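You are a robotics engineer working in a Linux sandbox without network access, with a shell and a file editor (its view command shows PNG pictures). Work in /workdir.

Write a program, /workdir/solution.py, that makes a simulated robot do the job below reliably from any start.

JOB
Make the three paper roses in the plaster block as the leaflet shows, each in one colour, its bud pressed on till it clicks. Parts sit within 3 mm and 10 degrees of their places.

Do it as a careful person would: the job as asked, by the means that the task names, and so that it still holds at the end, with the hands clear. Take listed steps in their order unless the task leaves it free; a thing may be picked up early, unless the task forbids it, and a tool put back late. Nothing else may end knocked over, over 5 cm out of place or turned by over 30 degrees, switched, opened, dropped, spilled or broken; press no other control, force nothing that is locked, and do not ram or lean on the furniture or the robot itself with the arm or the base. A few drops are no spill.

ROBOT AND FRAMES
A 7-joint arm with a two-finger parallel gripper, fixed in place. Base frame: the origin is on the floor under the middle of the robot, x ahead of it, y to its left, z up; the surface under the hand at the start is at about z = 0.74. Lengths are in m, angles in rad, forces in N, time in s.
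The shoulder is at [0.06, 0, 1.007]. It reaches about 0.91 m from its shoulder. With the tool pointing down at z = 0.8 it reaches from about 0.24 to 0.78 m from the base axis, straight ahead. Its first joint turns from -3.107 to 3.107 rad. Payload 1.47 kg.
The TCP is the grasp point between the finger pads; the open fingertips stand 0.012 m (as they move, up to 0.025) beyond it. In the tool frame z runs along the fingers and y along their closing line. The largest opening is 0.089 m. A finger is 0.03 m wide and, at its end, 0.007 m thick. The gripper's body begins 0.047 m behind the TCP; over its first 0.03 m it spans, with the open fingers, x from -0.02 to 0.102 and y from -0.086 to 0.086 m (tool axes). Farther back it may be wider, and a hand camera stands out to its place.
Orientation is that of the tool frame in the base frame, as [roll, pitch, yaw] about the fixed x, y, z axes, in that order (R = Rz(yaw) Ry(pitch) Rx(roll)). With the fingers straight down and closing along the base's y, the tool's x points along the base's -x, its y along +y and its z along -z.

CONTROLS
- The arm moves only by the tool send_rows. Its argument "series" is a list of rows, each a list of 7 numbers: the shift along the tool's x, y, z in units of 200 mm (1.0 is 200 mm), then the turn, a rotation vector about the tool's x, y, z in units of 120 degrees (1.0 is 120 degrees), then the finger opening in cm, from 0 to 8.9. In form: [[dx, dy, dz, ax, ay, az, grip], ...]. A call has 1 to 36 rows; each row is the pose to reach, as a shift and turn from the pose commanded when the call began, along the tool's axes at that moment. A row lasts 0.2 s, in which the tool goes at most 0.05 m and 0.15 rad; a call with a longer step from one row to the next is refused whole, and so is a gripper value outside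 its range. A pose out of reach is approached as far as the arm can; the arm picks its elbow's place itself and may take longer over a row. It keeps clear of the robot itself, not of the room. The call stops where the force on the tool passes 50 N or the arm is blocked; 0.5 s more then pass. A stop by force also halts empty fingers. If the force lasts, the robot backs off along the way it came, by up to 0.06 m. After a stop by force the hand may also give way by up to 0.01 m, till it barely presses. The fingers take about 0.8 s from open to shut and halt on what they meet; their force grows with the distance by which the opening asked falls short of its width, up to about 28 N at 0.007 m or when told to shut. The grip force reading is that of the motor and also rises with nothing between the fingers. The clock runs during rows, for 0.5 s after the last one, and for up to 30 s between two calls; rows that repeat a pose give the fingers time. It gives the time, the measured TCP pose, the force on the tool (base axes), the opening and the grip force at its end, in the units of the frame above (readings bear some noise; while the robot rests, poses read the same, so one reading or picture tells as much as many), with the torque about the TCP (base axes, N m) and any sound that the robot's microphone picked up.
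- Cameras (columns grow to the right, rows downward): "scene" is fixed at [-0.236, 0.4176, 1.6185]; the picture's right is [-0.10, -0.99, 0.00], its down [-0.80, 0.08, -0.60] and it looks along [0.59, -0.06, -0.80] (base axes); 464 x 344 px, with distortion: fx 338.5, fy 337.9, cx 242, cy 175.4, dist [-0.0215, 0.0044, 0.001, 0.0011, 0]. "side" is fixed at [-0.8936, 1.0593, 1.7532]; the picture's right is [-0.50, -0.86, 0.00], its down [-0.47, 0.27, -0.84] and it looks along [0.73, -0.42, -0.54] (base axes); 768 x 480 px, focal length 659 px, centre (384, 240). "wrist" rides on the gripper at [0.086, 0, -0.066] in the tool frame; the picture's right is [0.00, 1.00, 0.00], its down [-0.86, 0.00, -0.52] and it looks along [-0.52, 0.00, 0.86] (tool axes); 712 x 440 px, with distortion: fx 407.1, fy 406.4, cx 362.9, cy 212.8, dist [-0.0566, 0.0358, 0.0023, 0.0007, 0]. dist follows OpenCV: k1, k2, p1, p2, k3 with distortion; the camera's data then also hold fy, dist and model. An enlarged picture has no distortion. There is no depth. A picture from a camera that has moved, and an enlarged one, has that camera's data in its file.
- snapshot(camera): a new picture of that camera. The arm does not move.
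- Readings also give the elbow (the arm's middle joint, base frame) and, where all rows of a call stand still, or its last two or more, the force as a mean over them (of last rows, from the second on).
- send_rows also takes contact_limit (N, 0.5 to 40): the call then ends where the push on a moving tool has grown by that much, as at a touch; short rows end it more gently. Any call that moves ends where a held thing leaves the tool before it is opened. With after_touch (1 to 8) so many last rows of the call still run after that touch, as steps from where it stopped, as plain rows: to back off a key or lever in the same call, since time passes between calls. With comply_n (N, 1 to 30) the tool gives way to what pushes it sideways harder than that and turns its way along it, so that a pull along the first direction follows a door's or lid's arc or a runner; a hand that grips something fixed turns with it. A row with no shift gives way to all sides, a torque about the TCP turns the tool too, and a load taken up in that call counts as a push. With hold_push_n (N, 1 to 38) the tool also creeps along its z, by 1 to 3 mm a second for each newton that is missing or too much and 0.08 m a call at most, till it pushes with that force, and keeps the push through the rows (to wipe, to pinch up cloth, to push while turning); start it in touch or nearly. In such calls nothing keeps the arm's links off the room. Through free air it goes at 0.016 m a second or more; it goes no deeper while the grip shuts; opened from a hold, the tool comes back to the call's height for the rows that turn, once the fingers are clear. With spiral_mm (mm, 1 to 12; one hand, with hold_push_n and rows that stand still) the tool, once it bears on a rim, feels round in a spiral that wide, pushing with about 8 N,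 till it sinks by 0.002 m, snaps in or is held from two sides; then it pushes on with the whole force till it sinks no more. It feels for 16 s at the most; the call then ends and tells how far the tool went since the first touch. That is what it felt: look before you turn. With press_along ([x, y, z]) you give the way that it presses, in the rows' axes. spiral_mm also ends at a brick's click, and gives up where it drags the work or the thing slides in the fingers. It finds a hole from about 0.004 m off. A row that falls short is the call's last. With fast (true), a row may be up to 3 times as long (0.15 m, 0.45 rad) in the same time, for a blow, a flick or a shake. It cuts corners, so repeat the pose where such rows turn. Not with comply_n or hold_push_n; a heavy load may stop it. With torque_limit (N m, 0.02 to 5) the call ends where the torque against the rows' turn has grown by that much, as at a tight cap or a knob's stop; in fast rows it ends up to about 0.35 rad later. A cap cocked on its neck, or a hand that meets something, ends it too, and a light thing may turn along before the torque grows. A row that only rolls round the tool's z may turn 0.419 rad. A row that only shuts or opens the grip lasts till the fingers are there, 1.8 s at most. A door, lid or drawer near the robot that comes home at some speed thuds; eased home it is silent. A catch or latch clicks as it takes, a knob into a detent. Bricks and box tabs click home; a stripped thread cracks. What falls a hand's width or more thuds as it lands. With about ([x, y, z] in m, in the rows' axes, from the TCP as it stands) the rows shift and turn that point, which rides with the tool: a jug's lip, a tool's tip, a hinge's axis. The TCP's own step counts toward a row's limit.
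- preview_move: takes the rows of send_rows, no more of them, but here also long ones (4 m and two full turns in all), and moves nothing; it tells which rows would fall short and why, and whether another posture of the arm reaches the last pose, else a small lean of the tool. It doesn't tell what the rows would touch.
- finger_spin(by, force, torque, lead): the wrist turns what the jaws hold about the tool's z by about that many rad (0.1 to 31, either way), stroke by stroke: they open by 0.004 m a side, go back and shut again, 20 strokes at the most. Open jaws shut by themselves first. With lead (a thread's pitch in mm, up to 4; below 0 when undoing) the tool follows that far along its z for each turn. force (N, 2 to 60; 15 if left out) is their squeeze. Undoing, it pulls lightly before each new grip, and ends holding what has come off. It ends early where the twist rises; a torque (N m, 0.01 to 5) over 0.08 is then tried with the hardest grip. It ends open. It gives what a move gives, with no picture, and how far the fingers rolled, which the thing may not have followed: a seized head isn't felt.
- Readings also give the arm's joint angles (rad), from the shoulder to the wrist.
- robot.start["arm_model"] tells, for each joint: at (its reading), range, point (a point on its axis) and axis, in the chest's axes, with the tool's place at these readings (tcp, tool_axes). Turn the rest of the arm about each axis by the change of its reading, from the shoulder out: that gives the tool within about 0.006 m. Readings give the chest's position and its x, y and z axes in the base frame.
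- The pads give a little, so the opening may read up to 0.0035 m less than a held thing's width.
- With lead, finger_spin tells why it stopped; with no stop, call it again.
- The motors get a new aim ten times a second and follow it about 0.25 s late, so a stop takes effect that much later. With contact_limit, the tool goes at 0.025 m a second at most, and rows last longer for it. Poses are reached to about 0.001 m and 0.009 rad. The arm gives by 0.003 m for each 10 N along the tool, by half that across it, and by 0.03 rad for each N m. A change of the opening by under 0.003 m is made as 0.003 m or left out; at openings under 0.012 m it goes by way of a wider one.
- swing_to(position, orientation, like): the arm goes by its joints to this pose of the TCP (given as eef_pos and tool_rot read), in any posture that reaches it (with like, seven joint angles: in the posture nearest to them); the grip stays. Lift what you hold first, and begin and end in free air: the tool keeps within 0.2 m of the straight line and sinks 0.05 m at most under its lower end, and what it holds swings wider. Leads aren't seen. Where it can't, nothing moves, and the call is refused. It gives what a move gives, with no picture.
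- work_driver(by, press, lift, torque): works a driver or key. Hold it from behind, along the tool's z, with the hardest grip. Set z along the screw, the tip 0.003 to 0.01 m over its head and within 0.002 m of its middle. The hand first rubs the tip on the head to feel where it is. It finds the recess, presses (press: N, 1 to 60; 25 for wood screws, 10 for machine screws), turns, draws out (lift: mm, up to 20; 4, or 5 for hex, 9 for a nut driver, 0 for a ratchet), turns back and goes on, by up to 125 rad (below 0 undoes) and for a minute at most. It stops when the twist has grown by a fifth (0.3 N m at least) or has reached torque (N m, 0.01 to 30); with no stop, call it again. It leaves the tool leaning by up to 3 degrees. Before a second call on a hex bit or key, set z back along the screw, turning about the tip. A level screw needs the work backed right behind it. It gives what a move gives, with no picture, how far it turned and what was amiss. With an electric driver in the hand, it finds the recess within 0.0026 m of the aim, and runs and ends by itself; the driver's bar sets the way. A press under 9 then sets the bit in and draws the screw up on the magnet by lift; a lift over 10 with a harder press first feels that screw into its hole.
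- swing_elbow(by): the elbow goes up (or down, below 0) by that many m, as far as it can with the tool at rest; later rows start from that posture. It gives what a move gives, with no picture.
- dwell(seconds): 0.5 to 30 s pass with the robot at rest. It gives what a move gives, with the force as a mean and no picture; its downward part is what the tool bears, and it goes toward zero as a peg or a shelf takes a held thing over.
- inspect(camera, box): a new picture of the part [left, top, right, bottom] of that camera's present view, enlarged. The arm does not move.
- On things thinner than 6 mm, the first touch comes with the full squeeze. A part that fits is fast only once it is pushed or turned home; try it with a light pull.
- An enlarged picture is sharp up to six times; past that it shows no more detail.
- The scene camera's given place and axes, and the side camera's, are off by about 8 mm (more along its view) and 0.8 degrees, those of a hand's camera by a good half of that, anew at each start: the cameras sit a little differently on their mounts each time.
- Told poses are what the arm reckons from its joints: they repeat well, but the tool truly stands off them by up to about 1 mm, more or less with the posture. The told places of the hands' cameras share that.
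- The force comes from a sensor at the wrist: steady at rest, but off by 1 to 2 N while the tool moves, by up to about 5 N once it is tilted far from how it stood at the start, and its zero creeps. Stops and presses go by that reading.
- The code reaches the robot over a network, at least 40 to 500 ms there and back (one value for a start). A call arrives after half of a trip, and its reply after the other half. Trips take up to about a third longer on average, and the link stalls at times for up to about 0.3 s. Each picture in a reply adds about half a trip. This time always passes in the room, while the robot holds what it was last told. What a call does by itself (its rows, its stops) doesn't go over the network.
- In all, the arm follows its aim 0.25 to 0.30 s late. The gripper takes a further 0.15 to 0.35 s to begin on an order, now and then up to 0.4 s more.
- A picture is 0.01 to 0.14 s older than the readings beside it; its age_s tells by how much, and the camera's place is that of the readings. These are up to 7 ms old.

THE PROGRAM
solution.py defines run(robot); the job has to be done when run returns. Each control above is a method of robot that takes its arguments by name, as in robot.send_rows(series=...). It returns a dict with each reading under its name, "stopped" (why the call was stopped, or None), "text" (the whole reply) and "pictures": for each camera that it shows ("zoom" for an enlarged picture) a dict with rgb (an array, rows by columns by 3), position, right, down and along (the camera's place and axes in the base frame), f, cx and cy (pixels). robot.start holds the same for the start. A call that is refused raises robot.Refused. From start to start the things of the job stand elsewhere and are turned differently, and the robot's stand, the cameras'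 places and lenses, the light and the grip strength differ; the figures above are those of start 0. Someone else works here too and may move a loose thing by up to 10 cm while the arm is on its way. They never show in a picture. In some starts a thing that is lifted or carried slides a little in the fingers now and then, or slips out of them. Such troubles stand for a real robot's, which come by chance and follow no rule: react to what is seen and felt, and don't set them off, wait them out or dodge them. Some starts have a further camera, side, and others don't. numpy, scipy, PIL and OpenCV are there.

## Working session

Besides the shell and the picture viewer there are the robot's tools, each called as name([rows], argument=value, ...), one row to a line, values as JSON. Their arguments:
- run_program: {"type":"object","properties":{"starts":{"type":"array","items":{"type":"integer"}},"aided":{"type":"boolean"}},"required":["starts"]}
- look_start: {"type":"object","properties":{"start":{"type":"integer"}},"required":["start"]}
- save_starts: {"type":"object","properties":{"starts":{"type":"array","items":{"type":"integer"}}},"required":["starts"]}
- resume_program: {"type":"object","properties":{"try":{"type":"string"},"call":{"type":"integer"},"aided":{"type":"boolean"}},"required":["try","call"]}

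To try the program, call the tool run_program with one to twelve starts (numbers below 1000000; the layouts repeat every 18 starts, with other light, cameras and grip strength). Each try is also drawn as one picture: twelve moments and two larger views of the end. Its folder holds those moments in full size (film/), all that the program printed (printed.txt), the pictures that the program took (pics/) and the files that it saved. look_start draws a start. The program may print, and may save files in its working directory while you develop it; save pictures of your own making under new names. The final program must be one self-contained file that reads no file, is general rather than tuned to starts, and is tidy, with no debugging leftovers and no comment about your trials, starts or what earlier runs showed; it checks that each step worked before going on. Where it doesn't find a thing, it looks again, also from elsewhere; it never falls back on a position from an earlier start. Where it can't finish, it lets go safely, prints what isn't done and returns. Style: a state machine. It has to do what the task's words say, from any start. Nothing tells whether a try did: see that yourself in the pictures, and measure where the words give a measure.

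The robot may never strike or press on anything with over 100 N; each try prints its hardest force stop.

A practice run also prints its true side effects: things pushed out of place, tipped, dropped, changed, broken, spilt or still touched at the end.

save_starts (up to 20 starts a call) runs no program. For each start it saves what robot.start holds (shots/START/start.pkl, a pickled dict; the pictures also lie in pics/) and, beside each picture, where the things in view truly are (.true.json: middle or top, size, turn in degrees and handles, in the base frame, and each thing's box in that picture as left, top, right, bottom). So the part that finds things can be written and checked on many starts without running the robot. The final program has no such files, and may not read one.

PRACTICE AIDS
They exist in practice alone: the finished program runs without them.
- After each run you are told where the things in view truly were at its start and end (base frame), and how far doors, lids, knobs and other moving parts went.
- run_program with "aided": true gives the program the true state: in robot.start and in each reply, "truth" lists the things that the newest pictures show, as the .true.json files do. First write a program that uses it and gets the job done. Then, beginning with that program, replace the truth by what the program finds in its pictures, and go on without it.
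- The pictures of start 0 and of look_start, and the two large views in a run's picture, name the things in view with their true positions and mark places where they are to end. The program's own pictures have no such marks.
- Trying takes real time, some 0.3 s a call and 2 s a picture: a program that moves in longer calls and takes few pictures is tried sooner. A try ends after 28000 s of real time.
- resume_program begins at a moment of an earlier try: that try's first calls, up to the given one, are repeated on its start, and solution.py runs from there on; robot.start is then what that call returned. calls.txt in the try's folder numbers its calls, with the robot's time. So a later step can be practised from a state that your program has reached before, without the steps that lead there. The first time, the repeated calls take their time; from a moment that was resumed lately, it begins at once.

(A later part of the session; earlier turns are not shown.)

```bash
cd /workdir; cat src/h_grasp.py
```

```text
# ---------------------------------------------------------------- choosing grasps

Grasp = namedtuple("Grasp", "pose size width cost family")
Placing = namedtuple("Placing", "pose tool cost")
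RELEASE = 8.0
MAX_DROP = 8
WIDTHS = {CALYX: 52.7, LARGE: 52.5, MEDIUM: 40.7, SMALL: 28.0}
UPTURNED = np.diag([1, -1, -1])


def grasp_at(tips, axes, size, width, cost, *family):
    """A grasp in the part's frame, from the middle of the fingertips.

    The part gives from its size to the width; without a size, the fingers come at that width and are not shut.
    Grasps of one family differ only by the part's symmetry; one without a family serves only to move the part.
    """
    return Grasp(Pose(tips - finger_reach(width) * axes[:, 2], axes), size, width, cost, family)


def tips_round(point, axes, slant, depth):
    """The middle of slanting fingertips that take in a point and end only so far below it."""
    beyond = depth if slant == 0 else 0.65 * depth
    inset = min(15.0, (depth - beyond * np.cos(slant) + 1e-6) / max(abs(np.sin(slant)), 1e-9))
    return point + np.sign(slant) * (15 - inset) * axes[:, 0] + beyond * axes[:, 2]


def bowl_grasps(shape):
    """Across the rim, the calyx only by two of its points; a ring also from the back, slanting so as to turn it over."""
    width = WIDTHS[shape]
    for side in range(30, 390, 60 if shape is CALYX else 15):
        cost = 0.3 * (side % 60 != 30)
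        for pitch, depth in [(0, 4.5)] + [(pitch, 7) for pitch in (0, 15, -15, 30, -30, 45, -45, 60, -60)]:
            axes = hand_axes(side * DEG, pitch * DEG)
            yield grasp_at(shape.height * Z + depth * axes[:, 2], axes, 2 * shape.span, width,
                           cost + abs(pitch) / 15 + 7 - depth, side % 60, pitch, depth)
        for pitch, awkwardness in () if shape is CALYX else ((-33, 2), (-22, 5), (58, 2), (45, 5)):
            axes = UPTURNED @ hand_axes(side * DEG, pitch * DEG)
            yield grasp_at(tips_round((shape.height - 5) * Z, axes, pitch * DEG, 3.8), axes, 2 * shape.span, width,
                           cost + awkwardness, pitch)


def wedge_grasps():
    """An upturned calyx slides out of any pinch, but sticks between fingers whose corners are pushed into its notches."""
    for side, (pitch, cost) in itertools.product(range(0, 360, 60), ((45, 0), (55, 1), (-35, 3), (64, 3))):
        axes = UPTURNED @ hand_axes(side * DEG, pitch * DEG)
        yield grasp_at(tips_round(5.5 * Z, axes, pitch * DEG, 2.5), axes, None, 35.7, cost)


def stem_grasps():
    """From above by the spike, the leaves out of the camera's way; or from the side by collar, spike or foot.

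    From the side, only a slanting grasp of the collar lets the camera see the hole; the others serve to move it.
    """
    for side, pitch in itertools.product((90, 70, 110, 50, 130, -90, -70, -110, -50, -130), (0, 15, -15, 30, 45)):
        yield grasp_at((COLLAR + 4 + 6.5 * abs(np.tan(pitch * DEG))) * Z, hand_axes(side * DEG, pitch * DEG), 20, 4,
                       abs(pitch) / 15 + abs(abs(side) - 90) / 60, side, pitch)
    holds = [(COLLAR - 1, 13, 5.5, pitch, 10) for pitch in (50, 70, 110, 130)]
    holds += [(height, width, depth, 90, 13 - depth) for height, width in ((98, 13), (115, 13), (125, 4), (20, 6))
              for depth in (4.5, 2.2)]
    for (height, width, depth, pitch, cost), side, sign in itertools.product(holds, range(0, 360, 15), (1, -1)):
        axes = hand_axes(side * DEG, sign * pitch * DEG)
        yield grasp_at(tips_round(height * Z, axes, sign * (pitch - 90) * DEG, depth), axes, width + 2, width,
                       2 if sign * pitch == -50 else cost, side, sign * pitch, height)


def bud_grasps():
    """By its upper half, so that it can be fitted. Where it lies, its upper side counts as x."""
    for side in range(0, 360, 15):
        for pitch, beyond in ((90, 5), (90, 3), (78, 0), (45, 0), (30, -4), (15, -9), (0, -15)):
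            axes = hand_axes(side * DEG, pitch * DEG)
            corner = beyond * heading(side * DEG) + (13 if pitch > 30 else 16) * Z
            yield grasp_at(corner + 15 * axes[:, 0], axes, 15.6, 15, (5 - beyond) / 4 if pitch > 45 else pitch / 15,
                           pitch, beyond)


def makeshift_grasps(shape):
    """Any way to get a ring or bud between the pads, if only by their corners. These serve just to move it."""
    lines = []
    for side in range(0, 360, 15):
        if shape is BUD and side % 90 != 45:
            skew = abs(wrap(side, 90)) * DEG
            width, length = (15, 27) if abs(wrap(side, 180)) < 45 else (27.5, 15.6)
            lines += [(height * Z, turn(Y * np.pi / 2) @ hand_axes(side * DEG), width + length * np.sin(skew), width,
                       skew / (10 * DEG) + (width > 20)) for height in ((11, 17) if width < 20 else (13.5,))]
        elif shape is not BUD and (shape is not CALYX or side % 60):
            lines.append(((shape.height - 1) * Z, hand_axes(side * DEG), 2 * shape.span, WIDTHS[shape],
                          (side % 60 != 30) * (3 if shape is CALYX else 0.3)))
    for (point, axes, size, width, cost), pitch in itertools.product(lines, range(0, 360, 10)):
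        axes = axes @ turn(Y * pitch * DEG)
        for inset, depth, risk in ((0, 5, 0), (7, 5, 1), (-7, 5, 1), (0, 2.5, 2), (11, 3.5, 3), (-11, 3.5, 3)):
            yield grasp_at(point + inset * axes[:, 0] + depth * axes[:, 2], axes, size, width, cost + risk)


GRASPS = {STEM: list(stem_grasps()), BUD: list(bud_grasps()), **{shape: list(bowl_grasps(shape)) for shape in WIDTHS}}


def picks(bench, obstacles, part, grasps):
    """The free ones of a part's grasps, each with its cost and the opening to come with, the best first."""
    def tightness(tool, back, opening):
        floor, gap = bench.gaps(obstacles, tool.shifted(-back * tool.axis), opening)
        return max(0.0, 4 - gap) + max(0.0, 1 - floor / 4) if floor > 0.2 and gap > 0.5 else np.inf

    obstacles = obstacles[np.linalg.norm(obstacles[:, :3] - part.pose.p, axis=1) < 420]
    lying = part.shape in (STEM, BUD) and part.pose.tilt > 30 * DEG
    upward = Pose(0 * Z, turn(Z * np.arctan2(part.pose.R[2, 1], part.pose.R[2, 0]) * lying))
    found = []
    for grasp in grasps:
        grasp = grasp._replace(pose=upward * grasp.pose)
        tool = part.pose * grasp.pose
        slant = np.pi - tool.tilt
        shut = tightness(tool, 0, grasp.width) if slant < (65 if grasp.family else 82) * DEG else np.inf
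        if shut < np.inf:
            cost, opening = min((max(shut, *(tightness(tool, back, opening) for back in (0, 20, 45))) + narrow, opening)
                                for narrow, opening in enumerate(grasp.size + np.array([12, 7]) if grasp.size else [grasp.width]))
            if cost < np.inf:
                found.append((grasp.cost + cost + slant / (30 * DEG), grasp, opening))
    return sorted(found, key=lambda pick: pick[0])


def shoving(pilot, obstacles, part, tried):
    """The best way to push a part into the open: the pose with the shut fingertips behind it, and their shift."""
    def gain(shift):
        gap = np.min(cdist([middle + shift], obstacles[:, :3]) - obstacles[:, 3], initial=60)
        return min(gap, bench.off_block(middle + shift)) - 0.1 * abs(bench.on_mat(middle + shift) + 60)

    def behind(axes, way):
        lowest = axes @ [*-np.sign(np.round(axes[2, :2], 3)) * (15, 7), finger_reach(0)]
        tools = (Pose([*middle[:2], skin[:, 2].min() + 3] - back * way - lowest, axes) for back in range(12, 60, 4))
        return next((tool for tool in tools if box_distance(tool.local(skin), finger_boxes(0)).min() > 1.5), None)

    bench, skin, middle, ways = pilot.bench, part.pose(part.shape.skin), part.pose(part.shape.middle), []
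    slants = [0 * Z] + [angle * DEG * axis for angle in (15, 30, 45, 60) for axis in (X, -X, Y, -Y)]
    attitudes = [hand_axes(side * DEG) @ turn(slant) for side, slant in itertools.product(range(0, 360, 30), slants)]
    for way in compass(16):
        for shift, axes in itertools.product((70 * way, 35 * way), attitudes):
            repeats = sum(old.angle(Pose(0 * Z, axes)) < 30 * DEG and old.distance(part.pose) < 70 for old in tried)
            ways.append((np.arccos(-axes[2, 2]) / DEG + 10 * abs(way @ axes[:, 0]) + 30 * repeats, axes, shift))
    gains = {tuple(shift): gain(shift) for _, axes, shift in ways if axes is attitudes[0]}
    for _, axes, shift in sorted(ways, key=lambda way: way[0] - 2 * gains[tuple(way[2])]):
        tool = behind(axes, unit(shift))
        path = [*np.outer((0, 0.2, 0.5, 1), shift), shift + 40 * Z, -20 * axes[:, 2], -45 * axes[:, 2]]
        if tool and all(bench.clearance(obstacles, tool.shifted(by), 0) > 1 for by in path) and all(
                pilot.reaches(obstacles, tool.shifted(by)) for by in (0 * Z, shift, path[-1])):
            return tool, shift
    raise Setback("the fingers can't get at the part")


def strain(joints):
    """A cost for postures near the ends of the joints' ranges or near a straight wrist."""
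    excess = [1.3 - joints[3], joints[3] - 2.6, 0.5 - abs(joints[5]), joints[5] - 2.3, abs(joints[6]) - 2.3]
    return abs(joints[4]) / 2 + 4 * np.maximum(excess, 0).sum()


def placings(pilot, obstacles, targets, held, width):
    """The ways to bring a held part to one of its target poses, or so far over it that the fingers fit."""
    kin, found = pilot.kin, []
    for target in targets:
        drop, lack = 0, np.inf
        while lack > 0 and drop <= MAX_DROP:
            pose = target.shifted(drop * Z)
            tool = pose * held.inverse()
            lack = 2 - min(pilot.bench.clearance(obstacles, tool, opening) for opening in (width, width + RELEASE))
            drop += max(0.0, np.ceil(lack))
        postures = kin.postures(tool) if lack <= 0 else []
        if postures and kin.postures(tool.shifted(70 * Z)):
            joints = postures[0]
            room = pilot.bench.clearance(obstacles, tool.shifted(40 * Z), width)
            forearm = pilot.forearm_gap(obstacles, joints)
            if forearm > 10:
                found.append(Placing(pose, tool, drop / 2 + strain(joints) + max(0.0, 35 - min(room, forearm)) / 8))
    return sorted(found, key=lambda placing: placing.cost)


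def resting_way(pilot, shape, held):
    """The best way to lay a held part on a free place: a bowl as upright as can be, others on their side."""
    bench, obstacles, found = pilot.bench, pilot.bench.obstacles(), []
    for rank, place in enumerate(bench.free_places(pilot.kin.shoulder, min(shape.radius, 30))):
        for side, pitch in itertools.product(range(0, 360, 30), (-42, -35, -25, -12, 0, 15, 30, 45, 57, 65, 72)):
            axes = hand_axes(side * DEG, pitch * DEG) @ held.R
            pose = Pose(place - axes @ shape.middle, axes)
            pose = pose.shifted((place[2] - pose(shape.skin)[:, 2].min()) * Z)
            wrong = pose.tilt if isinstance(shape, Bowl) else abs(pose.tilt - np.pi / 2)
            awkward = max(0.0, pose.axis @ heading(pilot.kin.azimuth(place)) * {STEM: 1, BUD: -1}.get(shape, 0))
            found.append((rank + wrong / (3 * DEG) + 6 * awkward, pose))
    best = None
    for cost, pose in sorted(found, key=lambda entry: entry[0]):
        if best and cost >= best.cost:
            break
        for way in placings(pilot, obstacles, [pose], held, pilot.arm.opening):
            roomy = (bench.clearance(obstacles, way.tool.shifted(50 * Z), OPEN) > 5
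                     and np.all(cdist(pose(shape.skin), obstacles[:, :3]) > obstacles[:, 3]))
            if roomy and (best is None or cost + way.cost < best.cost):
                best = way._replace(cost=cost + way.cost)
    return best
```

```bash
cd /workdir; cat src/a_core.py src/g_motion.py
```

```text
"""Builds the three paper roses of the leaflet in the plaster block.

The program is a state machine (class Job). It maps the bench with the hand camera, calibrates that
camera on the block's holes, and then takes the leaflet's steps in order. For each part it fits an
edge model to close pictures, plans a free grasp, measures the part in the fingers and its target,
lowers it under a force guard and looks at the result. Lengths are in mm, angles in rad.
"""
import itertools
import re
from collections import namedtuple
from contextlib import suppress
from functools import cached_property

import cv2
import numpy as np
from scipy.optimize import least_squares
from scipy.spatial.distance import cdist
from scipy.spatial.transform import Rotation

X, Y, Z = np.eye(3)
DEG = np.pi / 180


class Setback(Exception):
    """A step did not go as planned."""


class Slip(Setback):
    """The part is gone from the fingers, or sits in them in an unknown way."""


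# ---------------------------------------------------------------- geometry

def unit(v):
    v = np.asarray(v, float)
    return v / np.maximum(np.linalg.norm(v, axis=-1, keepdims=True), 1e-12)


def turn(vector):
    """Rotation matrix of a rotation vector."""
    return cv2.Rodrigues(np.asarray(vector, float))[0]


def turn_vector(R):
    return Rotation.from_matrix(R).as_rotvec()


def heading(angle):
    return np.array([np.cos(angle), np.sin(angle), 0.0])


def compass(count):
    """So many level directions, evenly spread."""
    return np.array([heading(2 * np.pi * k / count) for k in range(count)])


def lattice(spacing, *spans):
    """Points that fill a box, at most so far apart."""
    ticks = [np.linspace(low, high, int(np.ceil((high - low) / spacing)) + 1) for low, high in spans]
    return np.array(list(itertools.product(*ticks)))


def wrap(angle, period=2 * np.pi):
    return (angle + period / 2) % period - period / 2


def lean(axis):
    """The smallest rotation that takes z to this axis."""
    axis = unit(axis)
    side = np.cross(Z, axis)
    return turn((unit(side) if side.any() else X) * np.arccos(np.clip(axis[2], -1, 1)))


class Pose:
    """A rigid placement: position p and axes R."""

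    def __init__(self, p, R=np.eye(3)):
        self.p, self.R = np.array(p, float), np.array(R, float)

    def __mul__(self, other):
        return Pose(self.p + self.R @ other.p, self.R @ other.R)

    def __call__(self, points):
        return np.asarray(points, float) @ self.R.T + self.p

    def inverse(self):
        return Pose(-self.p @ self.R, self.R.T)

    def local(self, points):
        return (np.asarray(points, float) - self.p) @ self.R

    def shifted(self, by):
        return Pose(self.p + by, self.R)

    def toward(self, other, share):
        return Pose(self.p + share * (other.p - self.p), self.R @ turn(share * turn_vector(self.R.T @ other.R)))

    def distance(self, other):
        return np.linalg.norm(other.p - self.p)

    def angle(self, other):
        return np.arccos(np.clip((np.trace(self.R.T @ other.R) - 1) / 2, -1, 1))

    @property
    def axis(self):
        return self.R[:, 2]

    @property
    def tilt(self):
        return np.arccos(np.clip(self.R[2, 2], -1, 1))

    @property
    def spin(self):
        """Turn about the own axis, counted from the frame that has only been leaned."""
        x = lean(self.axis).T @ self.R[:, 0]
        return np.arctan2(x[1], x[0])


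def hand_axes(camera_side, pitch=0.0):
    """Tool pointing down with its camera toward a heading; pitch swings the fingers that way too."""
    x = heading(camera_side)
    return np.column_stack([x, np.cross(-Z, x), -Z]) @ turn(Y * pitch)


# ---------------------------------------------------------------- the arm

OPEN = 88.0


def finger_reach(opening):
    """How far the fingertips stand beyond the TCP; the linkage draws them back as they open."""
    return np.sqrt(55.0 ** 2 - ((opening - 19.0) / 2) ** 2) - 29.7


def finger_boxes(opening):
    """The fingers and their linkage as boxes in the tool frame: [box, axis, (low, high)]."""
    half, tip = opening / 2, finger_reach(opening)
    boxes = np.array([((-15, 15), (half, half + 7), (tip - 16, tip)),
                      ((-15, 15), (half, half + 17), (tip - 50, tip - 15)),
                      ((-16, 16), (half, half + 42), (tip - 75, tip - 31))])
    return np.r_[boxes, np.sort(boxes * [[1], [-1], [1]])]


BODY_BOXES = np.array([((-22, 22), (-45, 45), (-80, -47)), ((-40, 40), (-45, 45), (-150, -70)),
                       ((-68, -35), (-28, 28), (-150, -80)), ((62, 114), (-24, 24), (-110, -47)),
                       ((30, 90), (-10, 10), (-150, -70)), ((-50, 50), (-50, 50), (-310, -140))], float)


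def corners(boxes):
    return boxes[:, np.arange(3), list(itertools.product((0, 1), repeat=3))]


def box_distance(points, boxes):
    """Signed distance of each point from the nearest box."""
    middle, half = np.float32([boxes.mean(axis=2).T, np.ptp(boxes, axis=2).T / 2])[..., None]
    beyond = abs(np.ascontiguousarray(points.T, np.float32)[:, None] - middle) - half
    return np.min(np.sqrt(np.sum(np.maximum(beyond, 0) ** 2, axis=0)) + np.minimum(beyond.max(axis=0), 0), axis=0)


class Kinematics:
    """Forward and inverse kinematics from the robot's own arm model."""

    def __init__(self, start):
        model = start["arm_model"]
        chest = Pose(np.array(start["chest position"]) * 1000, np.array(start["chest axes"]).T)
        self.rest = np.array(model["at"])
        self.low, self.high = np.array(model["range"]).T
        self.low[5] = -1.05  # bent further this way, the hand comes too near the forearm
        self.points = chest(np.array(model["point"]) * 1000)
        self.axes = unit(np.array(model["axis"]) @ chest.R.T)
        axes = Rotation.from_matrix(chest.R @ np.array(model["tool_axes"]).T).as_matrix()
        self.tool = Pose(chest(np.array(model["tcp"]) * 1000), axes)
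        self.shoulder = self.points[1]

    def forward(self, q):
        """Tool pose, and a point and the direction of each joint's axis."""
        R, p = np.eye(3), np.zeros(3)
        points, axes = np.empty((7, 3)), np.empty((7, 3))
        for i in range(7):
            points[i], axes[i] = R @ self.points[i] + p, R @ self.axes[i]
            R = R @ turn(self.axes[i] * (q[i] - self.rest[i]))
            p = points[i] - R @ self.points[i]
        return Pose(p, R) * self.tool, points, axes

    def azimuth(self, p):
        return np.arctan2(p[1] - self.shoulder[1], p[0] - self.shoulder[0])

    def radius(self, p):
        return np.hypot(*(p - self.shoulder)[:2])

    def solve(self, goal, seed, spare=0.0):
        """Joint angles near the seed that reach the goal, if asked with room to spare; else None."""
        q, damping = np.array(seed, float), np.diag([40, 40, 1e9 if spare else 400, 40, 40, 40, 40])
        for _ in range(30):
            tool, points, axes = self.forward(q)
            miss = np.r_[goal.p - tool.p, 300 * turn_vector(goal.R @ tool.R.T)]
            if np.linalg.norm(miss) < 0.3:
                stretch = np.linalg.norm(points[5] - self.shoulder)
                roomy = np.all((q > self.low + 0.15 * spare) & (q < self.high - 0.15 * spare))
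                return q if roomy and 215 + 25 * spare < stretch < 646 - 8 * spare else None
            J = np.vstack([np.cross(axes, tool.p - points).T, 300 * axes.T])
            step = np.linalg.solve(J.T @ J + damping, J.T @ miss)
            q += step * min(1.0, 0.5 / abs(step).max())
        return None

    def postures(self, goal):
        """The elbow-up postures that reach the goal, the least twisted one first."""
        found = []
        for side in (1, -1):
            wrist = goal.p - 246 * goal.axis
            out = heading(self.azimuth(wrist))
            forearm = unit(out - 0.5 * Z)
            across = unit(forearm - (forearm @ goal.axis) * goal.axis) * side
            wrist = wrist - 76 * across
            if np.linalg.norm(wrist - self.shoulder) > 680:
                continue
            normal = np.cross(Z, out)
            bend_axis = unit(np.cross(forearm, goal.axis)) * side
            q5 = np.arctan2(np.cross(normal, bend_axis) @ forearm, normal @ bend_axis)
            q6 = side * np.arccos(np.clip(forearm @ goal.axis, -1, 1))
            q7 = np.arctan2(-across @ goal.R[:, 1], across @ goal.R[:, 0])
            stretch = np.clip(np.linalg.norm(wrist - self.shoulder), 200, 640)
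            bend = np.pi - np.arccos((298 ** 2 + 351 ** 2 - stretch ** 2) / (2 * 298 * 351)) + 0.4
            q = self.solve(goal, [self.azimuth(wrist), 1.4 - 0.65 * bend, 0, bend, q5, q6, q7], spare=1.0)
            if q is not None and q[3] > 0.6 and abs(q[4]) < 2.3:
                found.append(q)
        return sorted(found, key=lambda q: abs(q[4]))


class Arm:
    """Sends motions and keeps track of the pose that the robot was last told."""

    def __init__(self, robot):
        self.robot = robot
        self.kin = Kinematics(robot.start)
        self.reply = robot.start
        self.aim = self.pose
        self.grip = min(self.opening, OPEN)
        self.clicked = False

    @property
    def pose(self):
        axes = Rotation.from_euler("xyz", self.reply["tool_rot"]).as_matrix()
        return Pose(np.array(self.reply["eef_pos"]) * 1000, axes)

    @property
    def joints(self):
        return np.array(self.reply["joint angles"])

    @property
    def opening(self):
        return self.reply["grip_width"] * 1000

    @property
    def pinches(self):
        """Whether something keeps the fingers from the opening asked."""
        return self.opening > self.grip + 1.5

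    @property
    def force(self):
        return np.array(self.reply["ft_force"])

    def move(self, goal, step=35.0, rest=0):
        """Straight move through free air, in steps of so many mm per row. True if it got there."""
        return self.follow([(goal, step)], rest)

    def follow(self, legs, rest=0):
        """Straight moves, each given by its goal and step, in one call."""
        self._send(legs, rest)
        return not (self._resync() or self.reply["stopped"])

    def feel(self, goal, step, limit):
        """Straight move that ends where the push has grown by the limit (N). True if it ran to its end."""
        self._send([(goal, step)], 0, contact_limit=limit)
        return not self.reply["stopped"]

    def _send(self, legs, rest, **guard):
        poses = [self.aim]
        for goal, step in legs:
            start = poses[-1]
            count = int(np.clip(np.ceil(max(start.distance(goal) / step, start.angle(goal) / 0.12)), 1, 36 - rest))
            poses += [start.toward(goal, k / count) for k in range(1, count + 1)]
        rows = [[*self.aim.local(pose.p) / 200, *turn_vector(self.aim.R.T @ pose.R) / (120 * DEG), self.grip / 10]
                for pose in poses[1:] + poses[-1:] * rest]
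        self.reply = self.robot.send_rows(series=[[float(v) for v in row] for row in rows], **guard)
        self.clicked |= bool(re.search("heard.*(snap|click)", self.reply["text"]))
        start, self.aim = self.aim, poses[-1]
        if self.reply["stopped"]:
            way = self.aim.p - start.p
            self.aim = start.toward(self.aim, np.clip((self.pose.p - start.p) @ way / max(way @ way, 1e-6), 0, 1))

    def swing(self, goal, joints):
        """Move by the joints to a pose in a chosen posture. False if the robot finds no way."""
        angles = Rotation.from_matrix(goal.R).as_euler("xyz")
        try:
            self.reply = self.robot.swing_to(position=(goal.p / 1000).tolist(), orientation=angles.tolist(),
                                             like=[float(v) for v in joints])
        except self.robot.Refused:
            return False
        self.aim = goal
        self._resync()
        if self.reply["stopped"]:
            raise Setback(self.reply["stopped"])
        return True

        self.grip = float(np.clip(opening, 0, OPEN))
        self._send([(self.aim, 1)], 1)

    def pinch(self, width):
        """Shuts the fingers on a thing of about this width, asking only a few mm less than they find."""
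        self.set_grip(width - 4.5)
        while self.opening < self.grip + 2.8 and self.grip > max(0.0, width - 9):
            self.set_grip(self.grip - 3.2)

    def _resync(self):
        """Adopts the measured pose where the arm has clearly not followed its aim."""
        pose = self.pose
        missed = pose.distance(self.aim) > 3 or pose.angle(self.aim) > 0.03
        if missed:
            self.aim = pose
        return missed
# ---------------------------------------------------------------- moving about

class Pilot:
    """Takes the hand from place to place without touching anything."""

    MARGIN = 25.0

    def __init__(self, arm, eye, bench):
        self.arm, self.kin, self.eye, self.bench = arm, arm.kin, eye, bench
        self.load = None

    def forearm_gap(self, obstacles, joints):
        points = self.kin.forward(joints)[1]
        return np.min(cdist(np.linspace(points[3], points[5], 6), obstacles[:, :3]) - obstacles[:, 3]) - 60

    def gap(self, obstacles, tool, joints):
        """The least gap between the things and the hand or the forearm."""
        return min(self.forearm_gap(obstacles, joints),
                   self.bench.clearance(obstacles, tool, self.arm.opening, self.load))

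    def roomy(self, obstacles, tool, margin):
        """Whether the arm can stand at a pose with this gap."""
        return any(self.gap(obstacles, tool, joints) >= margin for joints in self.kin.postures(tool))

    def reaches(self, obstacles, tool):
        return any(self.forearm_gap(obstacles, joints) > 10 for joints in self.kin.postures(tool))

    def line(self, obstacles, start, goal, joints, widening=0.0):
        """Joint angles after a straight move, or None unless the gap keeps up with that at its ends."""
        length = start.distance(goal) + 150 * start.angle(goal)
        shares, gaps = np.linspace(0, 1, int(length / 15) + 2), []
        for share in shares:
            tool = start.toward(goal, share)
            joints = self.kin.solve(tool, joints) if share else joints
            if joints is None:
                return None
            gaps.append(self.gap(obstacles, tool, joints))
        needed = np.minimum(gaps[0] + widening * length * shares, gaps[-1] + widening * length * (1 - shares))
        return joints if np.all(gaps > np.minimum(needed, self.MARGIN) - 2) else None

    def arc_is_free(self, obstacles, first, last):
        postures = np.linspace(first, last, int(abs(last - first).max() / 0.06) + 2)
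        margin = min(self.MARGIN, self.forearm_gap(obstacles, first) - 3, self.forearm_gap(obstacles, last) - 3)
        return all(self.bench.clearance(obstacles, self.kin.forward(q)[0], self.arm.opening, self.load) > self.MARGIN
                   and self.forearm_gap(obstacles, q) > margin for q in postures)

    def exit(self, obstacles, tool, joints, height):
        """A pose, with its joint angles, that lifts the hand in a straight line to a height over the table."""
        points = np.r_[corners(finger_boxes(self.arm.opening)).reshape(-1, 3), corners(BODY_BOXES).reshape(-1, 3)]
        points = points if self.load is None else np.r_[points, self.load]
        rise = max(0.0, self.bench.table + height - tool(points)[:, 2].min())
        if rise == 0:
            return tool, joints
        ways = sorted(compass(8), key=lambda way: way @ heading(self.kin.azimuth(tool.p)))
        for aside in [0 * Z] + [slope * way for slope in (0.3, 0.7, 1.3) for way in ways]:
            above = tool.shifted(rise * (Z + aside))
            reached = self.line(obstacles, tool, above, joints)
            if reached is not None:
                return above, reached
        return None

    def routes(self, obstacles, goal):
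        """Free ways up, over by the joints and down: the poses at both ends of the arc, and its last posture."""
        postures = self.kin.postures(goal)
        for heights in ((90, 90), (90, 190), (190, 90), (190, 190), (260, 260), (330, 260), (260, 330), (330, 330),
                        (420, 420)):
            out = self.exit(obstacles, self.arm.aim, self.arm.joints, heights[0])
            for joints in postures if out else ():
                over = self.exit(obstacles, goal, joints, heights[1])
                if over and self.arc_is_free(obstacles, out[1], over[1]):
                    yield out[0], *over

    def travel(self, goal, without=None):
        """Goes straight to a near pose, else by a route, which is checked anew from each posture on the way."""
        arm, obstacles, refusals = self.arm, self.bench.obstacles(without), 0
        if (arm.aim.distance(goal) < 250 and arm.aim.angle(goal) < 1
                and self.line(obstacles, arm.aim, goal, arm.joints, 0.2) is not None):
            return self.slide(goal)
        for _ in range(25):
            route = next(itertools.islice(self.routes(obstacles, goal), refusals // 2, None), None)
            if route is None:
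                break
            out, over, joints = route
            pieces = int(abs(joints - arm.joints).max() / (0.5 if refusals % 2 else 1.3)) + 1
            posture = arm.joints + (joints - arm.joints) / pieces
            if arm.aim.distance(out) > 3:
                self.slide(out)
            elif not arm.swing(over if pieces == 1 else self.kin.forward(posture)[0], posture):
                refusals += 1
            elif pieces == 1:
                return self.slide(goal)
        raise Setback("there is no free way")

    def slide(self, goal, step=35.0):
        if self.arm.aim.distance(goal) + 100 * self.arm.aim.angle(goal) > 0.2:
            self.follow([(goal, step)])

    def follow(self, legs):
        if not self.arm.follow(legs, rest=1):
            raise Setback(self.arm.reply["stopped"] or "the arm did not get there")

    def look_at(self, point, radius, slant=0.0):
        """Two close pictures of a point from above, past the roses, a hand's width apart; none if there is no room."""
        def shade(pair):
            return sum(self.bench.shade(tool(self.eye.mount.p), point) for tool in pair) // 12

        obstacles, out = self.bench.obstacles(), self.kin.azimuth(point)
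        pairs = [[self.eye.facing(point, hand_axes(out + side * DEG, NADIR - slant + pitch * DEG), distance, (aside, -25))
                  for aside in (55, -55)]
                 for distance, pitch, side in itertools.product((250, 300, 360), (0, 12, -15, -30, 25),
                                                                (0, 45, -45, 90, -90, 130, -130))]
        for pair in sorted(pairs, key=shade):
            if all(self.roomy(obstacles, tool, self.MARGIN + 5) for tool in pair):
                return [self.picture(tool, point, radius) for tool in sorted(pair, key=self.arm.aim.distance)]
        return []

    def lift(self, upright, without):
        """Takes the load straight up; unless it must stay upright, backward where something is in the way."""
        def room(way):
            return min(self.bench.clearance(obstacles, tool.shifted(share * way), self.arm.opening, self.load)
                       for share in (0.4, 0.7, 1))

        tool, obstacles = self.arm.aim, self.bench.obstacles(without)
        up, back = 55 * Z, 10 * Z - 55 * tool.axis
        if upright or room(up) > min(3, room(back)):
            self.follow([(tool.shifted(15 * Z), 5), (tool.shifted(up), 20)])
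        else:
            self.follow([(tool.shifted(7 * Z), 4), (tool.shifted(back), 12)])

    def picture(self, tool, point, radius):
        self.travel(tool)
        return self.eye.close(point, radius, self.load)

    def peeks(self, tool, point, radius):
        """Poses near one of the tool, in its attitude, that show a point from its left and its right."""
        obstacles, found = self.bench.obstacles(), []
        back = -unit((tool.R[:, 0] + tool.axis) * [1, 1, 0])
        for side in (1, -1, 0):
            for aside, up, behind in ((30, 30, 30), (30, 40, 40), (30, 60, 15), (30, 80, 0), (45, 10, 60),
                                      (35, 5, 90), (50, 30, 60), (30, 15, 115), (50, 60, 60)):
                pose = tool.shifted(up * Z + behind * back + side * aside * tool.R[:, 1])
                if (len(found) < 2 and self.eye.sees(pose, point, radius, self.load)
                        and self.roomy(obstacles, pose, 8)):
                    found.append(pose)
                    break
        return sorted(found, key=self.arm.aim.distance)
```

```bash
cd /workdir; cat src/f_bench.py; cat dev_run.py; cat inj.py; cat mk.sh build.sh; ls runs | tail -30
```

```text
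# ---------------------------------------------------------------- what is known of the bench

Part = namedtuple("Part", "shape colour pose")


def balls(points, radius):
    points = np.reshape(points, (-1, 3))
    return np.column_stack([points, np.broadcast_to(radius, len(points))])


ROBOT_BODY = np.r_[balls(lattice(35, (-125, -125), (180, 180), (740, 1500)), 35),
                   balls(lattice(35, (60, 60), (0, 0), (740, 1010)), 70)]
BLOCK_BOX = np.array([((-119, 119), (-30, 30), (-50, 0))], float)
BLOCK_EDGES = np.concatenate([BLOCK.points] + [lattice(5, (x, x), (y, y), (-50, 0))
                                               for x in (-118, 118) for y in (-29, 29)])


class Bench:
    """The places of the things, and the room that they leave for the hand. Obstacles are balls."""

    def __init__(self, block):
        self.block = block
        self.table = block.p[2] - BLOCK_SIZE[2]
        self.leaflet = None
        self.spots = []
        self.roses = [[], [], []]
        self.mosaic, self.mats, self.free = None, None, None

    def update(self, views):
        """Maps the mats and the loose parts anew."""
        self.leaflet = find_leaflet(views, self.block, self.table) or self.leaflet
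        self.blank(views, self.table)
        self.mosaic = bench_mosaic(views, 2.0)
        mat = np.uint8(self.mosaic.shares(self.table + MAT_THICKNESS)[MAT] > 0.7)
        self.free = cv2.morphologyEx(mat, cv2.MORPH_OPEN, disc(3))
        count, labels, stats, _ = cv2.connectedComponentsWithStats(self.free)
        self.mats = np.zeros_like(mat)
        for k in range(1, count):
            frame = cv2.minAreaRect(cv2.findNonZero(np.uint8(labels == k)))
            if stats[k, cv2.CC_STAT_AREA] > max(0.6 * np.prod(frame[1]), 8000):
                cv2.fillConvexPoly(self.mats, np.int32(np.rint(cv2.boxPoints(frame))), 1)
        self.mats = 2 * (cv2.distanceTransform(self.mats, cv2.DIST_L2, 5)
                         - cv2.distanceTransform(1 - self.mats, cv2.DIST_L2, 5))
        stems = [found.pose for found in find_standing_stems(self.mosaic, self.table)]
        for view in views:
            leaves = view.outline_mask(stem.p + lattice(70, (-25, 25), (-25, 25), (45, 75)) for stem in stems)
            view.classes[leaves & (view.classes == GREEN)] = HIDDEN
        self.spots = [Spot(GREEN, stem(STEM.middle), 30.0, True) for stem in stems]
        self.spots += self.loose_spots(self.mosaic)
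        score, middle, _ = find_green_line(self.mosaic, self.table)
        if score > 0.5:
            self.spots.append(Spot(GREEN, middle, 6.0, False))

    def forget(self, spot, points):
        """Drops a spot, and those of its colour that lie on a part given by its points."""
        self.spots = [other for other in self.spots if other is not spot and not (
            other.colour == spot.colour and cdist([other.middle[:2]], points[:, :2]).min() < 6)]

    def blank(self, views, height):
        """Takes the block and the leaflet out of the views' classes, and covers the roses as seen over a height."""
        bodies = [part.pose(body) for rose in self.roses for part in rose for body in part.shape.bodies]
        bodies = [np.concatenate(body + lattice(5, *[(-2.5, 2.5)] * 3)[:, None])
                  for body in bodies if body[:, 2].max() > height + 12]
        known = [self.block(lattice(300, (-121, 121), (-32, 32), (-50, 2)))]
        if self.leaflet:
            known.append(self.leaflet(lattice(500, (-214, 214), (-4, 345), (0, 0))))
            known.append(self.leaflet.p + lattice(500, (-214, 214), (0, 190), (0, 0))
                         @ (self.leaflet.R @ turn(-X * LEAFLET_SLOPE)).T)
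        for view in views:
            classes, top = view.behind(bodies).classes, view.outline_mask([self.block(BLOCK.points)])
            classes[view.outline_mask(known) & ~top] = HIDDEN
            classes[top & (classes != HIDDEN) & view.eye.palette.is_white(view.rgb)] = PLASTER

    def loose_spots(self, mosaic):
        """The patches of the parts' colours on the table and on the block."""
        return ([spot for spot in find_spots(mosaic, self.table + 18, (HIDDEN, PLASTER))
                 if self.off_block(spot.middle) > 3]
                + [spot for spot in find_spots(mosaic, self.block.p[2] + 12, (HIDDEN,))
                   if self.off_block(spot.middle) < 10])

    def off_block(self, point):
        """How far a point lies beside the block; below 0 over it."""
        return np.max(abs(self.block.local(point)[:2]) - BLOCK_SIZE[:2] / 2)

    def shade(self, eye, point):
        """How deeply the roses' heads cut into the sight of a part that lies lower."""
        heads = [rose[0].pose((COLLAR + 15) * Z) - point for rose in self.roses if len(rose) > 1]
        return sum(max(0.0, 55 - np.linalg.norm(np.cross(head, unit(eye - point)))) for head in heads if head[2] > 50)

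    def on_mat(self, points):
        """How far points lie within the edge of a mat; below 0 outside."""
        index = np.rint((np.asarray(points)[..., :2] - self.mosaic.low) / self.mosaic.cell)
        index = np.clip(index, 0, np.array(self.mosaic.shape) - 1).astype(int)
        return self.mats[index[..., 0], index[..., 1]]

    def floor(self, points):
        return self.table + MAT_THICKNESS * (self.on_mat(points) > -2)

    def free_places(self, shoulder, radius):
        """A few places on the mats with room for a part, within easy reach."""
        cells = self.mosaic.places()
        room = cv2.distanceTransform(self.free, cv2.DIST_L2, 5) * self.mosaic.cell
        for spot in self.spots:
            room = np.minimum(room, np.linalg.norm(cells - spot.middle[:2], axis=2) - spot.radius)
        reach = np.linalg.norm(cells - shoulder[:2], axis=2)
        score = np.where(room > radius + 8, np.minimum(room, radius + 35) - 0.15 * abs(reach - 520), -np.inf)
        places = []
        while len(places) < 5 and score.max() > -np.inf:
            place = cells[np.unravel_index(score.argmax(), score.shape)]
            places.append(np.r_[place, self.table + MAT_THICKNESS])
            score[np.linalg.norm(cells - place, axis=2) < 60] = -np.inf
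        return places

    def follow_block(self, views):
        """Takes the block, with its roses, to another place if the views show it better there."""
        def refine(pose):
            prior = Prior(pose, np.eye(3), [8, 8, 0.1, 1e-4, 1e-4, 0.1])
            return fit(BLOCK, None, facing_views(views, pose.p, 4), pose, (*COARSE, 1.5), prior)

        rough = find_block(views, self.block.p[2])
        if rough:
            change = wrap(rough.spin - self.block.spin, np.pi)
            here, there = refine(self.block), refine(Pose(rough.p, turn(Z * change) @ self.block.R))
            best = max(here, there, key=merit).pose
            if best.distance(self.block) + 80 * best.angle(self.block) > 2.5:
                self.move_block(best)

    def follow_stems(self, views):
        """Turns the fitted stems in the map as far as their leaves show them to be turned."""
        heads = [part.pose(part.shape.skin) for rose in self.roses for part in rose[1:]]
        for rose in filter(None, self.roses):
            pose = rose[0].pose
            found = recognise_stem([view.behind(heads) for view in facing_views(views, pose(STEM.middle), 3)],
                                   [pose.R @ turn(Z * spin * DEG) for spin in range(-90, 91, 10)],
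                                   pose([COLLAR / 2 * Z]), [1, 1, 1, 0.02, 0.02, 0.5])
            if found.detail > 0.55:
                rose[0] = rose[0]._replace(pose=Pose(pose.p, turn(Z * found.pose.spin)))

    def move_block(self, block):
        change = block * self.block.inverse()
        self.roses = [[part._replace(pose=change * part.pose) for part in rose] for rose in self.roses]
        self.block = block

    def obstacles(self, without=None):
        """All that is known to stand on the table, but for one part and the low things round it."""
        found = [ROBOT_BODY, balls(self.block(BLOCK_EDGES), 1)]
        if self.leaflet:
            found.append(balls(self.leaflet(lattice(14, (-210, 210), (0, 335), (0, 0))), 9))
        found += [balls(part.pose(part.shape.skin), 0.3) for rose in self.roses for part in rose]
        for spot in self.spots:
            gap = np.inf if without is None else np.linalg.norm((spot.middle - without.pose(without.shape.middle))[:2])
            if spot.standing and gap > 15:
                found.append(balls(spot.middle + np.outer([-55, -10, 25, 45, 63], Z), [16, 36, 12, 12, 12]))
            elif not spot.standing and gap > (without.shape.field if without else 0) and self.on_mat(spot.middle) > -200:
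                found.append(balls(spot.middle - 4 * Z, max(spot.radius, 11) + 6))
        return np.concatenate(found)

    def clutter(self, views, part, loose):
        """Pins, pegs, sockets and, if asked, the loose parts that close views show round a part, as short posts."""
        middle, found = part.pose(part.shape.middle), []
        places = local_mosaic(views, middle, part.shape.field + 4, 1.0).places()
        for height, rises in ((11, (-1, 3)), (18, (0, 7))):
            cells = np.insert(places, 2, self.table + height, axis=2)
            foreign, bare = np.zeros((2, *cells.shape[:2]), bool)
            for view in views:
                pixels = view.project(cells)
                own = np.uint8(view.outline_mask(part.pose(body) for body in part.shape.bodies))
                own = cv2.dilate(own, disc(1.7 * view.scale(middle)))
                classes = np.where(view.sample(own, pixels), HIDDEN, view.sample(view.classes, pixels))
                wood = self.on_mat(view.on_plane(pixels, self.table + MAT_THICKNESS)) > 7
                thing = np.isin(classes, COLOURS) & loose | (classes == WOOD) & wood
                foreign |= thing
                bare |= ~thing & ~np.isin(classes, (HIDDEN, PLASTER))
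            posts = cv2.morphologyEx(np.uint8(foreign & ~bare), cv2.MORPH_OPEN, np.ones((3, 3))) > 0
            found += [cells[::3, ::3][posts[::3, ::3]] + rise * Z for rise in rises]
        return balls(np.concatenate(found), 3)

    def gaps(self, obstacles, tool, opening, load=None):
        """The gaps from the hand, with its load (points in the tool frame), to the floor and to the things."""
        boxes = np.r_[finger_boxes(opening), BODY_BOXES]
        ends = tool(corners(boxes).reshape(-1, 3))
        if load is not None:
            boxes = np.r_[boxes, [np.column_stack([load.min(axis=0), load.max(axis=0)])]]
            ends = np.r_[ends, tool(load)]
        points = tool.local(obstacles[:, :3])
        near = cv2.inRange(points[:, None], boxes[..., 0].min(axis=0) - 60, boxes[..., 1].max(axis=0) + 60)[:, 0] > 0
        gaps = box_distance(points[near], boxes) - obstacles[near, 3]
        floor = min(np.min(ends[:, 2] - self.floor(ends)), box_distance(self.block.local(ends), BLOCK_BOX).min())
        return floor, np.min(gaps, initial=45.0)

    def clearance(self, obstacles, tool, opening, load=None):
        return min(self.gaps(obstacles, tool, opening, load))

    def settled(self, shape, pose):
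        """A pose lifted as far as it would sink into the floor."""
        skin = pose(shape.skin)
        floor = self.table + MAT_THICKNESS * (self.on_mat(skin) > 4)
        return pose.shifted(max(0.0, np.max(floor - skin[:, 2])) * Z)
import pickle,time,traceback,os,sys
np.set_printoptions(precision=2,suppress=True,linewidth=200)
DEV=dict(stop=None,resume=None,loud=False)
LOG=open('log.txt','w'); STORE=[]; CK={}
def log(*a,loud=False):
    print(*a,file=LOG); LOG.flush()
    if loud or DEV['loud']: print(*a)
def ps(p): return f'{p.p} tilt {p.tilt/DEG:.1f} spin {p.spin/DEG:.1f}'
class Spy:
    def __init__(s,r): s.r=r; s.last_truth=s.q=None; s.start=r.start; s.Refused=r.Refused; s.n=0; s.truth={}; s.clock=0
    def __getattr__(s,name):
        f=getattr(s.r,name)
        def call(**kw):
            s.n+=1
            try: r=f(**kw)
            except s.Refused as e: s.n-=1; log('   REFUSED',s.n,name,e,*([np.array(kw['like']),np.array(kw['position'])*1000,'from',s.q] if 'like' in kw else [])); raise
            s.clock=r.get('clock',s.clock); s.q=np.array(r['joint angles']) if 'joint angles' in r else s.q
            for t in r.get('truth',[]): s.truth[t['name']+str(np.round(t['centre'],2))]=t
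            s.last_truth=r.get('truth') or getattr(s,'last_truth',None)
            if name in('send_rows','swing_to'):
                ex={k:v for k,v in kw.items() if k not in('series','position','orientation','like')}
                snd=[l for l in r['text'].split('\n') if any(w in l.lower() for w in('sound','click','thud','heard'))]
                log(f'   {s.n} {name[:5]} {len(kw.get("series",[]))} {ex or ""} p',np.array(r['eef_pos'])*1000,'w %.1f/%.0f'%(r['grip_width']*1000,r['grasp_force']),'F',np.array(r['ft_force']),r['stopped'] or '',snd or '',*(['q',np.array(r['joint angles']),'want',np.array(kw['like']),np.array(kw['position'])*1000] if name=='swing_to' else []))
            return r
        return call
def _store(f):
    def g(s,*a,**k):
        v=f(s,*a,**k); v.index=len(STORE); spy=s.arm.robot
        STORE.append(dict(png=cv2.imencode('.jpg',v.rgb,[1,97,cv2.IMWRITE_JPEG_SAMPLING_FACTOR,cv2.IMWRITE_JPEG_SAMPLING_FACTOR_444])[1],f=v.f,c=v.centre,p=v.tool.p,R=v.tool.R,screens=list(v.screens),call=spy.n,state=DEV.get('state'),fits=[],truth=getattr(spy,'last_truth',None)))
        log(f'   {spy.n} picture #{v.index}')
        return v
    return g
Eye.wide=_store(Eye.wide); Eye.close=_store(Eye.close)
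_fit,_depth=fit,[0]
def _note(name,shape,views,r,start=None):
    log(f'   {name} {shape.name} #{[getattr(v,"index",None) for v in views]} sup {r.support:.2f} det {r.detail:.2f} n {r.count}',ps(r.pose),'' if start is None else f'moved {r.pose(shape.middle)-start(shape.middle)} {r.pose.angle(start)/DEG:.1f}deg')
    for v in views:
        if hasattr(v,'index'): STORE[v.index]['fits'].append((shape.name,r.pose.p,r.pose.R,r.support,r.detail))
def fit(shape,colour,views,pose,*a,**k):
    r=_fit(shape,colour,views,pose,*a,**k)
    if not _depth[0]: _note('fit',shape,views,r,pose)
    return r
def _quiet(f,note=None):
    def g(*a,**k):
        _depth[0]+=1
        try: r=f(*a,**k)
        finally: _depth[0]-=1
        if note and not _depth[0]: note(a,r)
        return r
    return g
recognise=_quiet(recognise,lambda a,r:_note('recognise',a[0],a[2],r))
recognise_standing=_quiet(recognise_standing,lambda a,r:_note('standing',STEM,a[0],r))
Bench.follow_stems=_quiet(Bench.follow_stems,lambda a,r:log('   stems turned',[round(wrap(x[0].pose.spin-a[0].block.spin)/DEG) for x in a[0].roses if x]))
seek=_quiet(seek,lambda a,r:_note('seek',a[0],a[2],r,a[3]))
recognise_lying=_quiet(recognise_lying,lambda a,r:_note('lying',STEM,a[0],r))
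recognise_held=_quiet(recognise_held,lambda a,r:_note('held',a[0],[a[1]],r,a[2]))
Bench.update=_quiet(Bench.update,lambda a,r:log('   spots',[(s.colour,*np.int32(s.middle[:2]).tolist(),round(s.radius),'S'*s.standing) for s in a[0].spots]))
SHAPES={s.name:s for s in (STEM,*LAYERS)}
import zlib
_ZC={}
def _z(a):
    b=zlib.compress(pickle.dumps(a)); return _ZC.setdefault(b,b)
def _u(b): return pickle.loads(zlib.decompress(b)) if isinstance(b,bytes) else b
def checkpoint(j):
    b=j.bench; P=lambda p:p and (p.p,p.R)
    return dict(v2=1,call=j.arm.robot.n,left=len(j.steps),mount=P(j.eye.mount),mat=j.eye.palette.mat,block=P(b.block),table=b.table,leaflet=P(b.leaflet),spots=[tuple(s) for s in b.spots],
      roses=[[(p.shape.name,p.colour,P(p.pose)) for p in r] for r in b.roses],mats=_z(b.mats.astype(np.float16)),free=_z(b.free),aim=P(j.arm.aim),grip=j.arm.grip)
def restore(j,c):
    P=lambda p:p and Pose(*p)
    j.steps=STEPS[-c['left']-(0 if c.get('v2') else 3):]; j.eye.mount=P(c['mount']); j.eye.palette=Palette.__new__(Palette); j.eye.palette.mat=c['mat']; j.eye.palette.known=True
    b=j.bench=Bench(P(c['block'])); b.table=c['table']; b.leaflet=P(c['leaflet']); b.spots=[Spot(*s) for s in c['spots']]
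    b.roses=[[Part(SHAPES[n],co,P(p)) for n,co,p in r] for r in c['roses']]; b.mats=_u(c['mats']).astype(np.float32); b.free=_u(c['free']); b.mosaic=bench_mosaic([],2.0)
    if not c.get('v2'):
        for r in b.roses:
            if r:
                by=(r[3+(len(r)>4)].pose.p-r[0].pose.p)*[1,1,0]; r[:]=[p._replace(pose=Pose([*(r[0].pose.p+by)[:2],p.pose.p[2]],p.pose.R)) for p in r]
    j.arm.aim=P(c['aim']); j.arm.grip=c['grip']; j.pilot=Pilot(j.arm,j.eye,b)
class Stop(BaseException): pass
def SI(j): return STEPS.index(j.steps[0]) if j.steps else 21
def _state(name):
    f=getattr(Job,name)
    def g(j):
        st=j.steps[0] if j.steps else None
        DEV['state']=f'{SI(j)}:{name}'
        if name=='begin' and j.setbacks==0 and not j.tried:
            CK.setdefault(SI(j),checkpoint(j))
            if DEV['stop'] is not None and SI(j)>=DEV['stop']: raise Stop()
        if name!='begin': log(f'{DEV["state"]} {st and st.shape and st.shape.name} {st and st.rose} call {j.arm.robot.n} t {j.arm.robot.clock:.0f} real {time.time()-T0:.0f}')
        try: return f(j)
        except Exception as e:
            if not isinstance(e,Setback): log(traceback.format_exc()[-900:],loud=True)
            log(f'SETBACK {DEV["state"]} {st and st.shape and st.shape.name} call {j.arm.robot.n}: {str(e)[:110]}',loud=not DEV.get('quiet')); raise
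    setattr(Job,name,g)
for _n in 'begin review straighten survey calibrate locate grasp align insert release press verify recover finish give_up set_down shove twist go_back'.split():
    if hasattr(Job,_n): _state(_n)
def _tell(name,show):
    f=getattr(Job,name)
    def g(j,*a,**k):
        t=time.process_time(); r=f(j,*a,**k); log(f'   {name} ({time.process_time()-t:.1f}s)',show(j,r)); return r
    setattr(Job,name,g)
_tell('choose_grasp',lambda j,r:r[0] and f'{"" if r[0].family else "makeshift "}cost {r[0].cost:.1f} open {r[1]:.0f} in part: {ps(r[0].pose)} tool {ps(j.part.pose*r[0].pose)}')
_tell('bring',lambda j,r:f'err {j.arm.pose.p-j.arm.aim.p} part err {(j.arm.pose*j.held).p-(j.arm.aim*j.held).p} at {(j.arm.pose*j.held).p} seat {j.placing.pose.p} cost {j.placing.cost:.1f} x {j.arm.aim.R[:,0]} z {j.arm.aim.axis}')
_tell('measure_held',lambda j,r:f'held {j.held.p} axis {j.held.axis}')
def run(robot):
    global T0; T0=time.time()
    spy=Spy(robot); saved=None
    if DEV['resume']:
        saved=pickle.load(open(f'/workdir/runs/{DEV["resume"][0]}/ck.pkl','rb'))
        spy.start={**saved['start'],**{k:v for k,v in robot.start.items() if k!='pictures'}}; spy.start['pictures']=saved['start']['pictures']
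    job=Job(spy)
    if saved:
        c=saved['ck'][DEV['resume'][1]]; restore(job,c); spy.n=c['call']; job.survey_=job.survey; 
        first=[len(DEV['resume'])<3]
        if not first[0]: job.arm.aim=job.arm.pose; job.arm.grip=job.arm.opening; job.setbacks=1; spy.n=DEV['resume'][2]
        def survey():
            if first[0]: first[0]=False; return job.begin
            return job.survey_()
        job.survey=survey
    try: job.run()
    except Stop: pass
    except Exception: log(traceback.format_exc()[-1500:],loud=True)
    log(f'END left {len(job.steps)} calls {spy.n} pictures {len(STORE)} t {spy.clock:.0f} real {time.time()-T0:.0f} cpu {time.process_time():.0f}',loud=True)
    st={k:v for k,v in spy.start.items() if k!='pictures'}; st['pictures']={'wrist':job.eye.lens}
    pickle.dump(dict(start=st,ck=CK),open('ck.pkl','wb'))
    pickle.dump(dict(views=STORE,mount=(job.eye.mount.p,job.eye.mount.R),mat=job.eye.palette and job.eye.palette.mat),open('store.pkl','wb'))
# injected slips: DEV['p'][layer] = chance; DEV['near'] = share of them that happen at the rose
_align=Job.align; _bring=Job.bring; _rng=None; _done=set(); _due=[None]
def _drop(j):
    a=j.arm; g=a.grip; p=(a.pose*j.held).p; a.set_grip(g+24); a.set_grip(g)
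    log(f'INJECTED {SI(j)} {j.step.shape.name} at {np.int32(p-j.mouth())} from mouth',loud=DEV.get('tell'))
    j.check_held()
def align(j):
    global _rng
    a=j.arm; k=SI(j)
    if _rng is None: _rng=np.random.default_rng(int(abs(j.bench.block.p[0])*100)+DEV.get('seed',0))
    if k not in _done and not (j.step.shape is STEM and j.part.pose.tilt>.5):
        _done.add(k)
        if _rng.random()<DEV.get('p',{}).get(k//3,0):
            if _rng.random()<DEV.get('near',.5): _due[0]=k
            else:
                here=(a.pose*j.held).p
                for _ in range(30):
                    s=_rng.uniform(*DEV.get('span',(0.05,0.8))); p=here+s*(j.mouth()-here); p[2]=j.bench.table+_rng.uniform(110,230)
                    R=a.aim.R@turn(Y*_rng.uniform(-15,25)*DEG*(j.step.shape not in(STEM,BUD)))@turn(X*_rng.uniform(-20,20)*DEG)
                    tool=Pose(p-R@j.held.p,R)
                    if j.pilot.roomy(j.bench.obstacles(),tool,28):
                        j.pilot.travel(tool); _drop(j)
    return _align(j)
def bring(j,pose,*a):
    if _due[0]==SI(j):
        _due[0]=None; goal=pose*j.held.inverse(); s=_rng.uniform(0.2,1)
        t=j.arm.aim.toward(goal,s); t=Pose([*(t.p[:2]+_rng.normal(0,3,2)),max(t.p[2],goal.p[2]-8)],t.R)
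        j.pilot.follow([(Pose([*j.arm.aim.p[:2],max(t.p[2],j.arm.aim.p[2])],j.arm.aim.R),10),(t,20)]); _drop(j)
    return _bring(j,pose,*a)
Job.align=align; Job.bring=bring; _state('align')
_give=Job.give_up
def give_up(j):
    st=j.step; log(f'GAVE UP {st.shape and st.shape.name} {st.rose}',loud=True)
    with suppress(Exception):
        if j.held: j.set_down()
    j.let_go(Z)
    j.steps=[s for s in j.steps if s.rose!=st.rose]; j.steps.insert(0,st)
    return lambda:_adv(j)
Job.give_up=give_up

# injected knocks: DEV['spin'] = chance of a turned stem / a turned ring
_adv=Job.advance; _seats=Job.seats; _off={}; _knocked=set()
def seats(j):
    k=SI(j)
    if k not in _off: _off[k]=_rng.choice([-1,1])*_rng.uniform(11,28)*DEG if _rng is not None and 3<=k<15 and _rng.random()<DEV.get('spin',0) else 0
    return [Pose(s.p,turn(Z*_off.get(k,0))@s.R) for s in _seats(j)]
def advance(j):
    k=SI(j)
    if _off.get(k) and j.rose:
        log(f'KNOCKED ring {k} {_off[k]/DEG:.0f}'); p=j.rose[-1]; j.rose[-1]=p._replace(pose=Pose(p.pose.p,turn(-Z*_off[k])@p.pose.R)); _off[k]=0
    elif k<18 and j.rose and k not in _knocked and j.step.shape is not SMALL and j.step.shape is j.rose[-1].shape and _rng.random()<DEV.get('spin',0):
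        _knocked.add(k); a=_rng.choice([-1,1])*_rng.uniform(12,40)*DEG; log(f'KNOCKED stem {k} {a/DEG:.0f}')
        j.twist_angle=lambda:a; j.repairs-=1
        try: j.twist()
        finally: del j.twist_angle
        _adv(j); return j.survey
    return _adv(j)
Job.seats=seats; Job.advance=advance
#!/bin/bash
# mk.sh "python statements" : dev build with options
cd /workdir; echo "$1" > /tmp/opt.py; ./build.sh dev_run.py /tmp/opt.py; python3 -c "import ast;ast.parse(open('solution.py').read())"
#!/bin/bash
# build.sh [extra files] -> solution.py ; lib.py is always the plain concatenation
cd /workdir; python3 - "$@" <<'PY'
import glob,sys
parts=[open(f).read().strip('\n') for f in sorted(glob.glob('src/*.py'))]
text='\n\n\n'.join(parts)+'\n'
open('lib.py','w').write(text)
if sys.argv[1:]!=['lib']:
    open('solution.py','w').write(text+''.join('\n\n'+open(f).read() for f in sys.argv[1:]))
PY
030_start27
030_start28
030_start29
031_start26
032_start30
032_start31
032_start32
032_start33
032_start34
032_start35
032_start36
032_start37
032_start38
032_start39
033_start40
033_start41
033_start42
033_start43
033_start44
033_start45
033_start46
033_start47
034_start43
035_start43
036_start43
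037_start43
038_start43
039_start43
040_start43
041_start43
```

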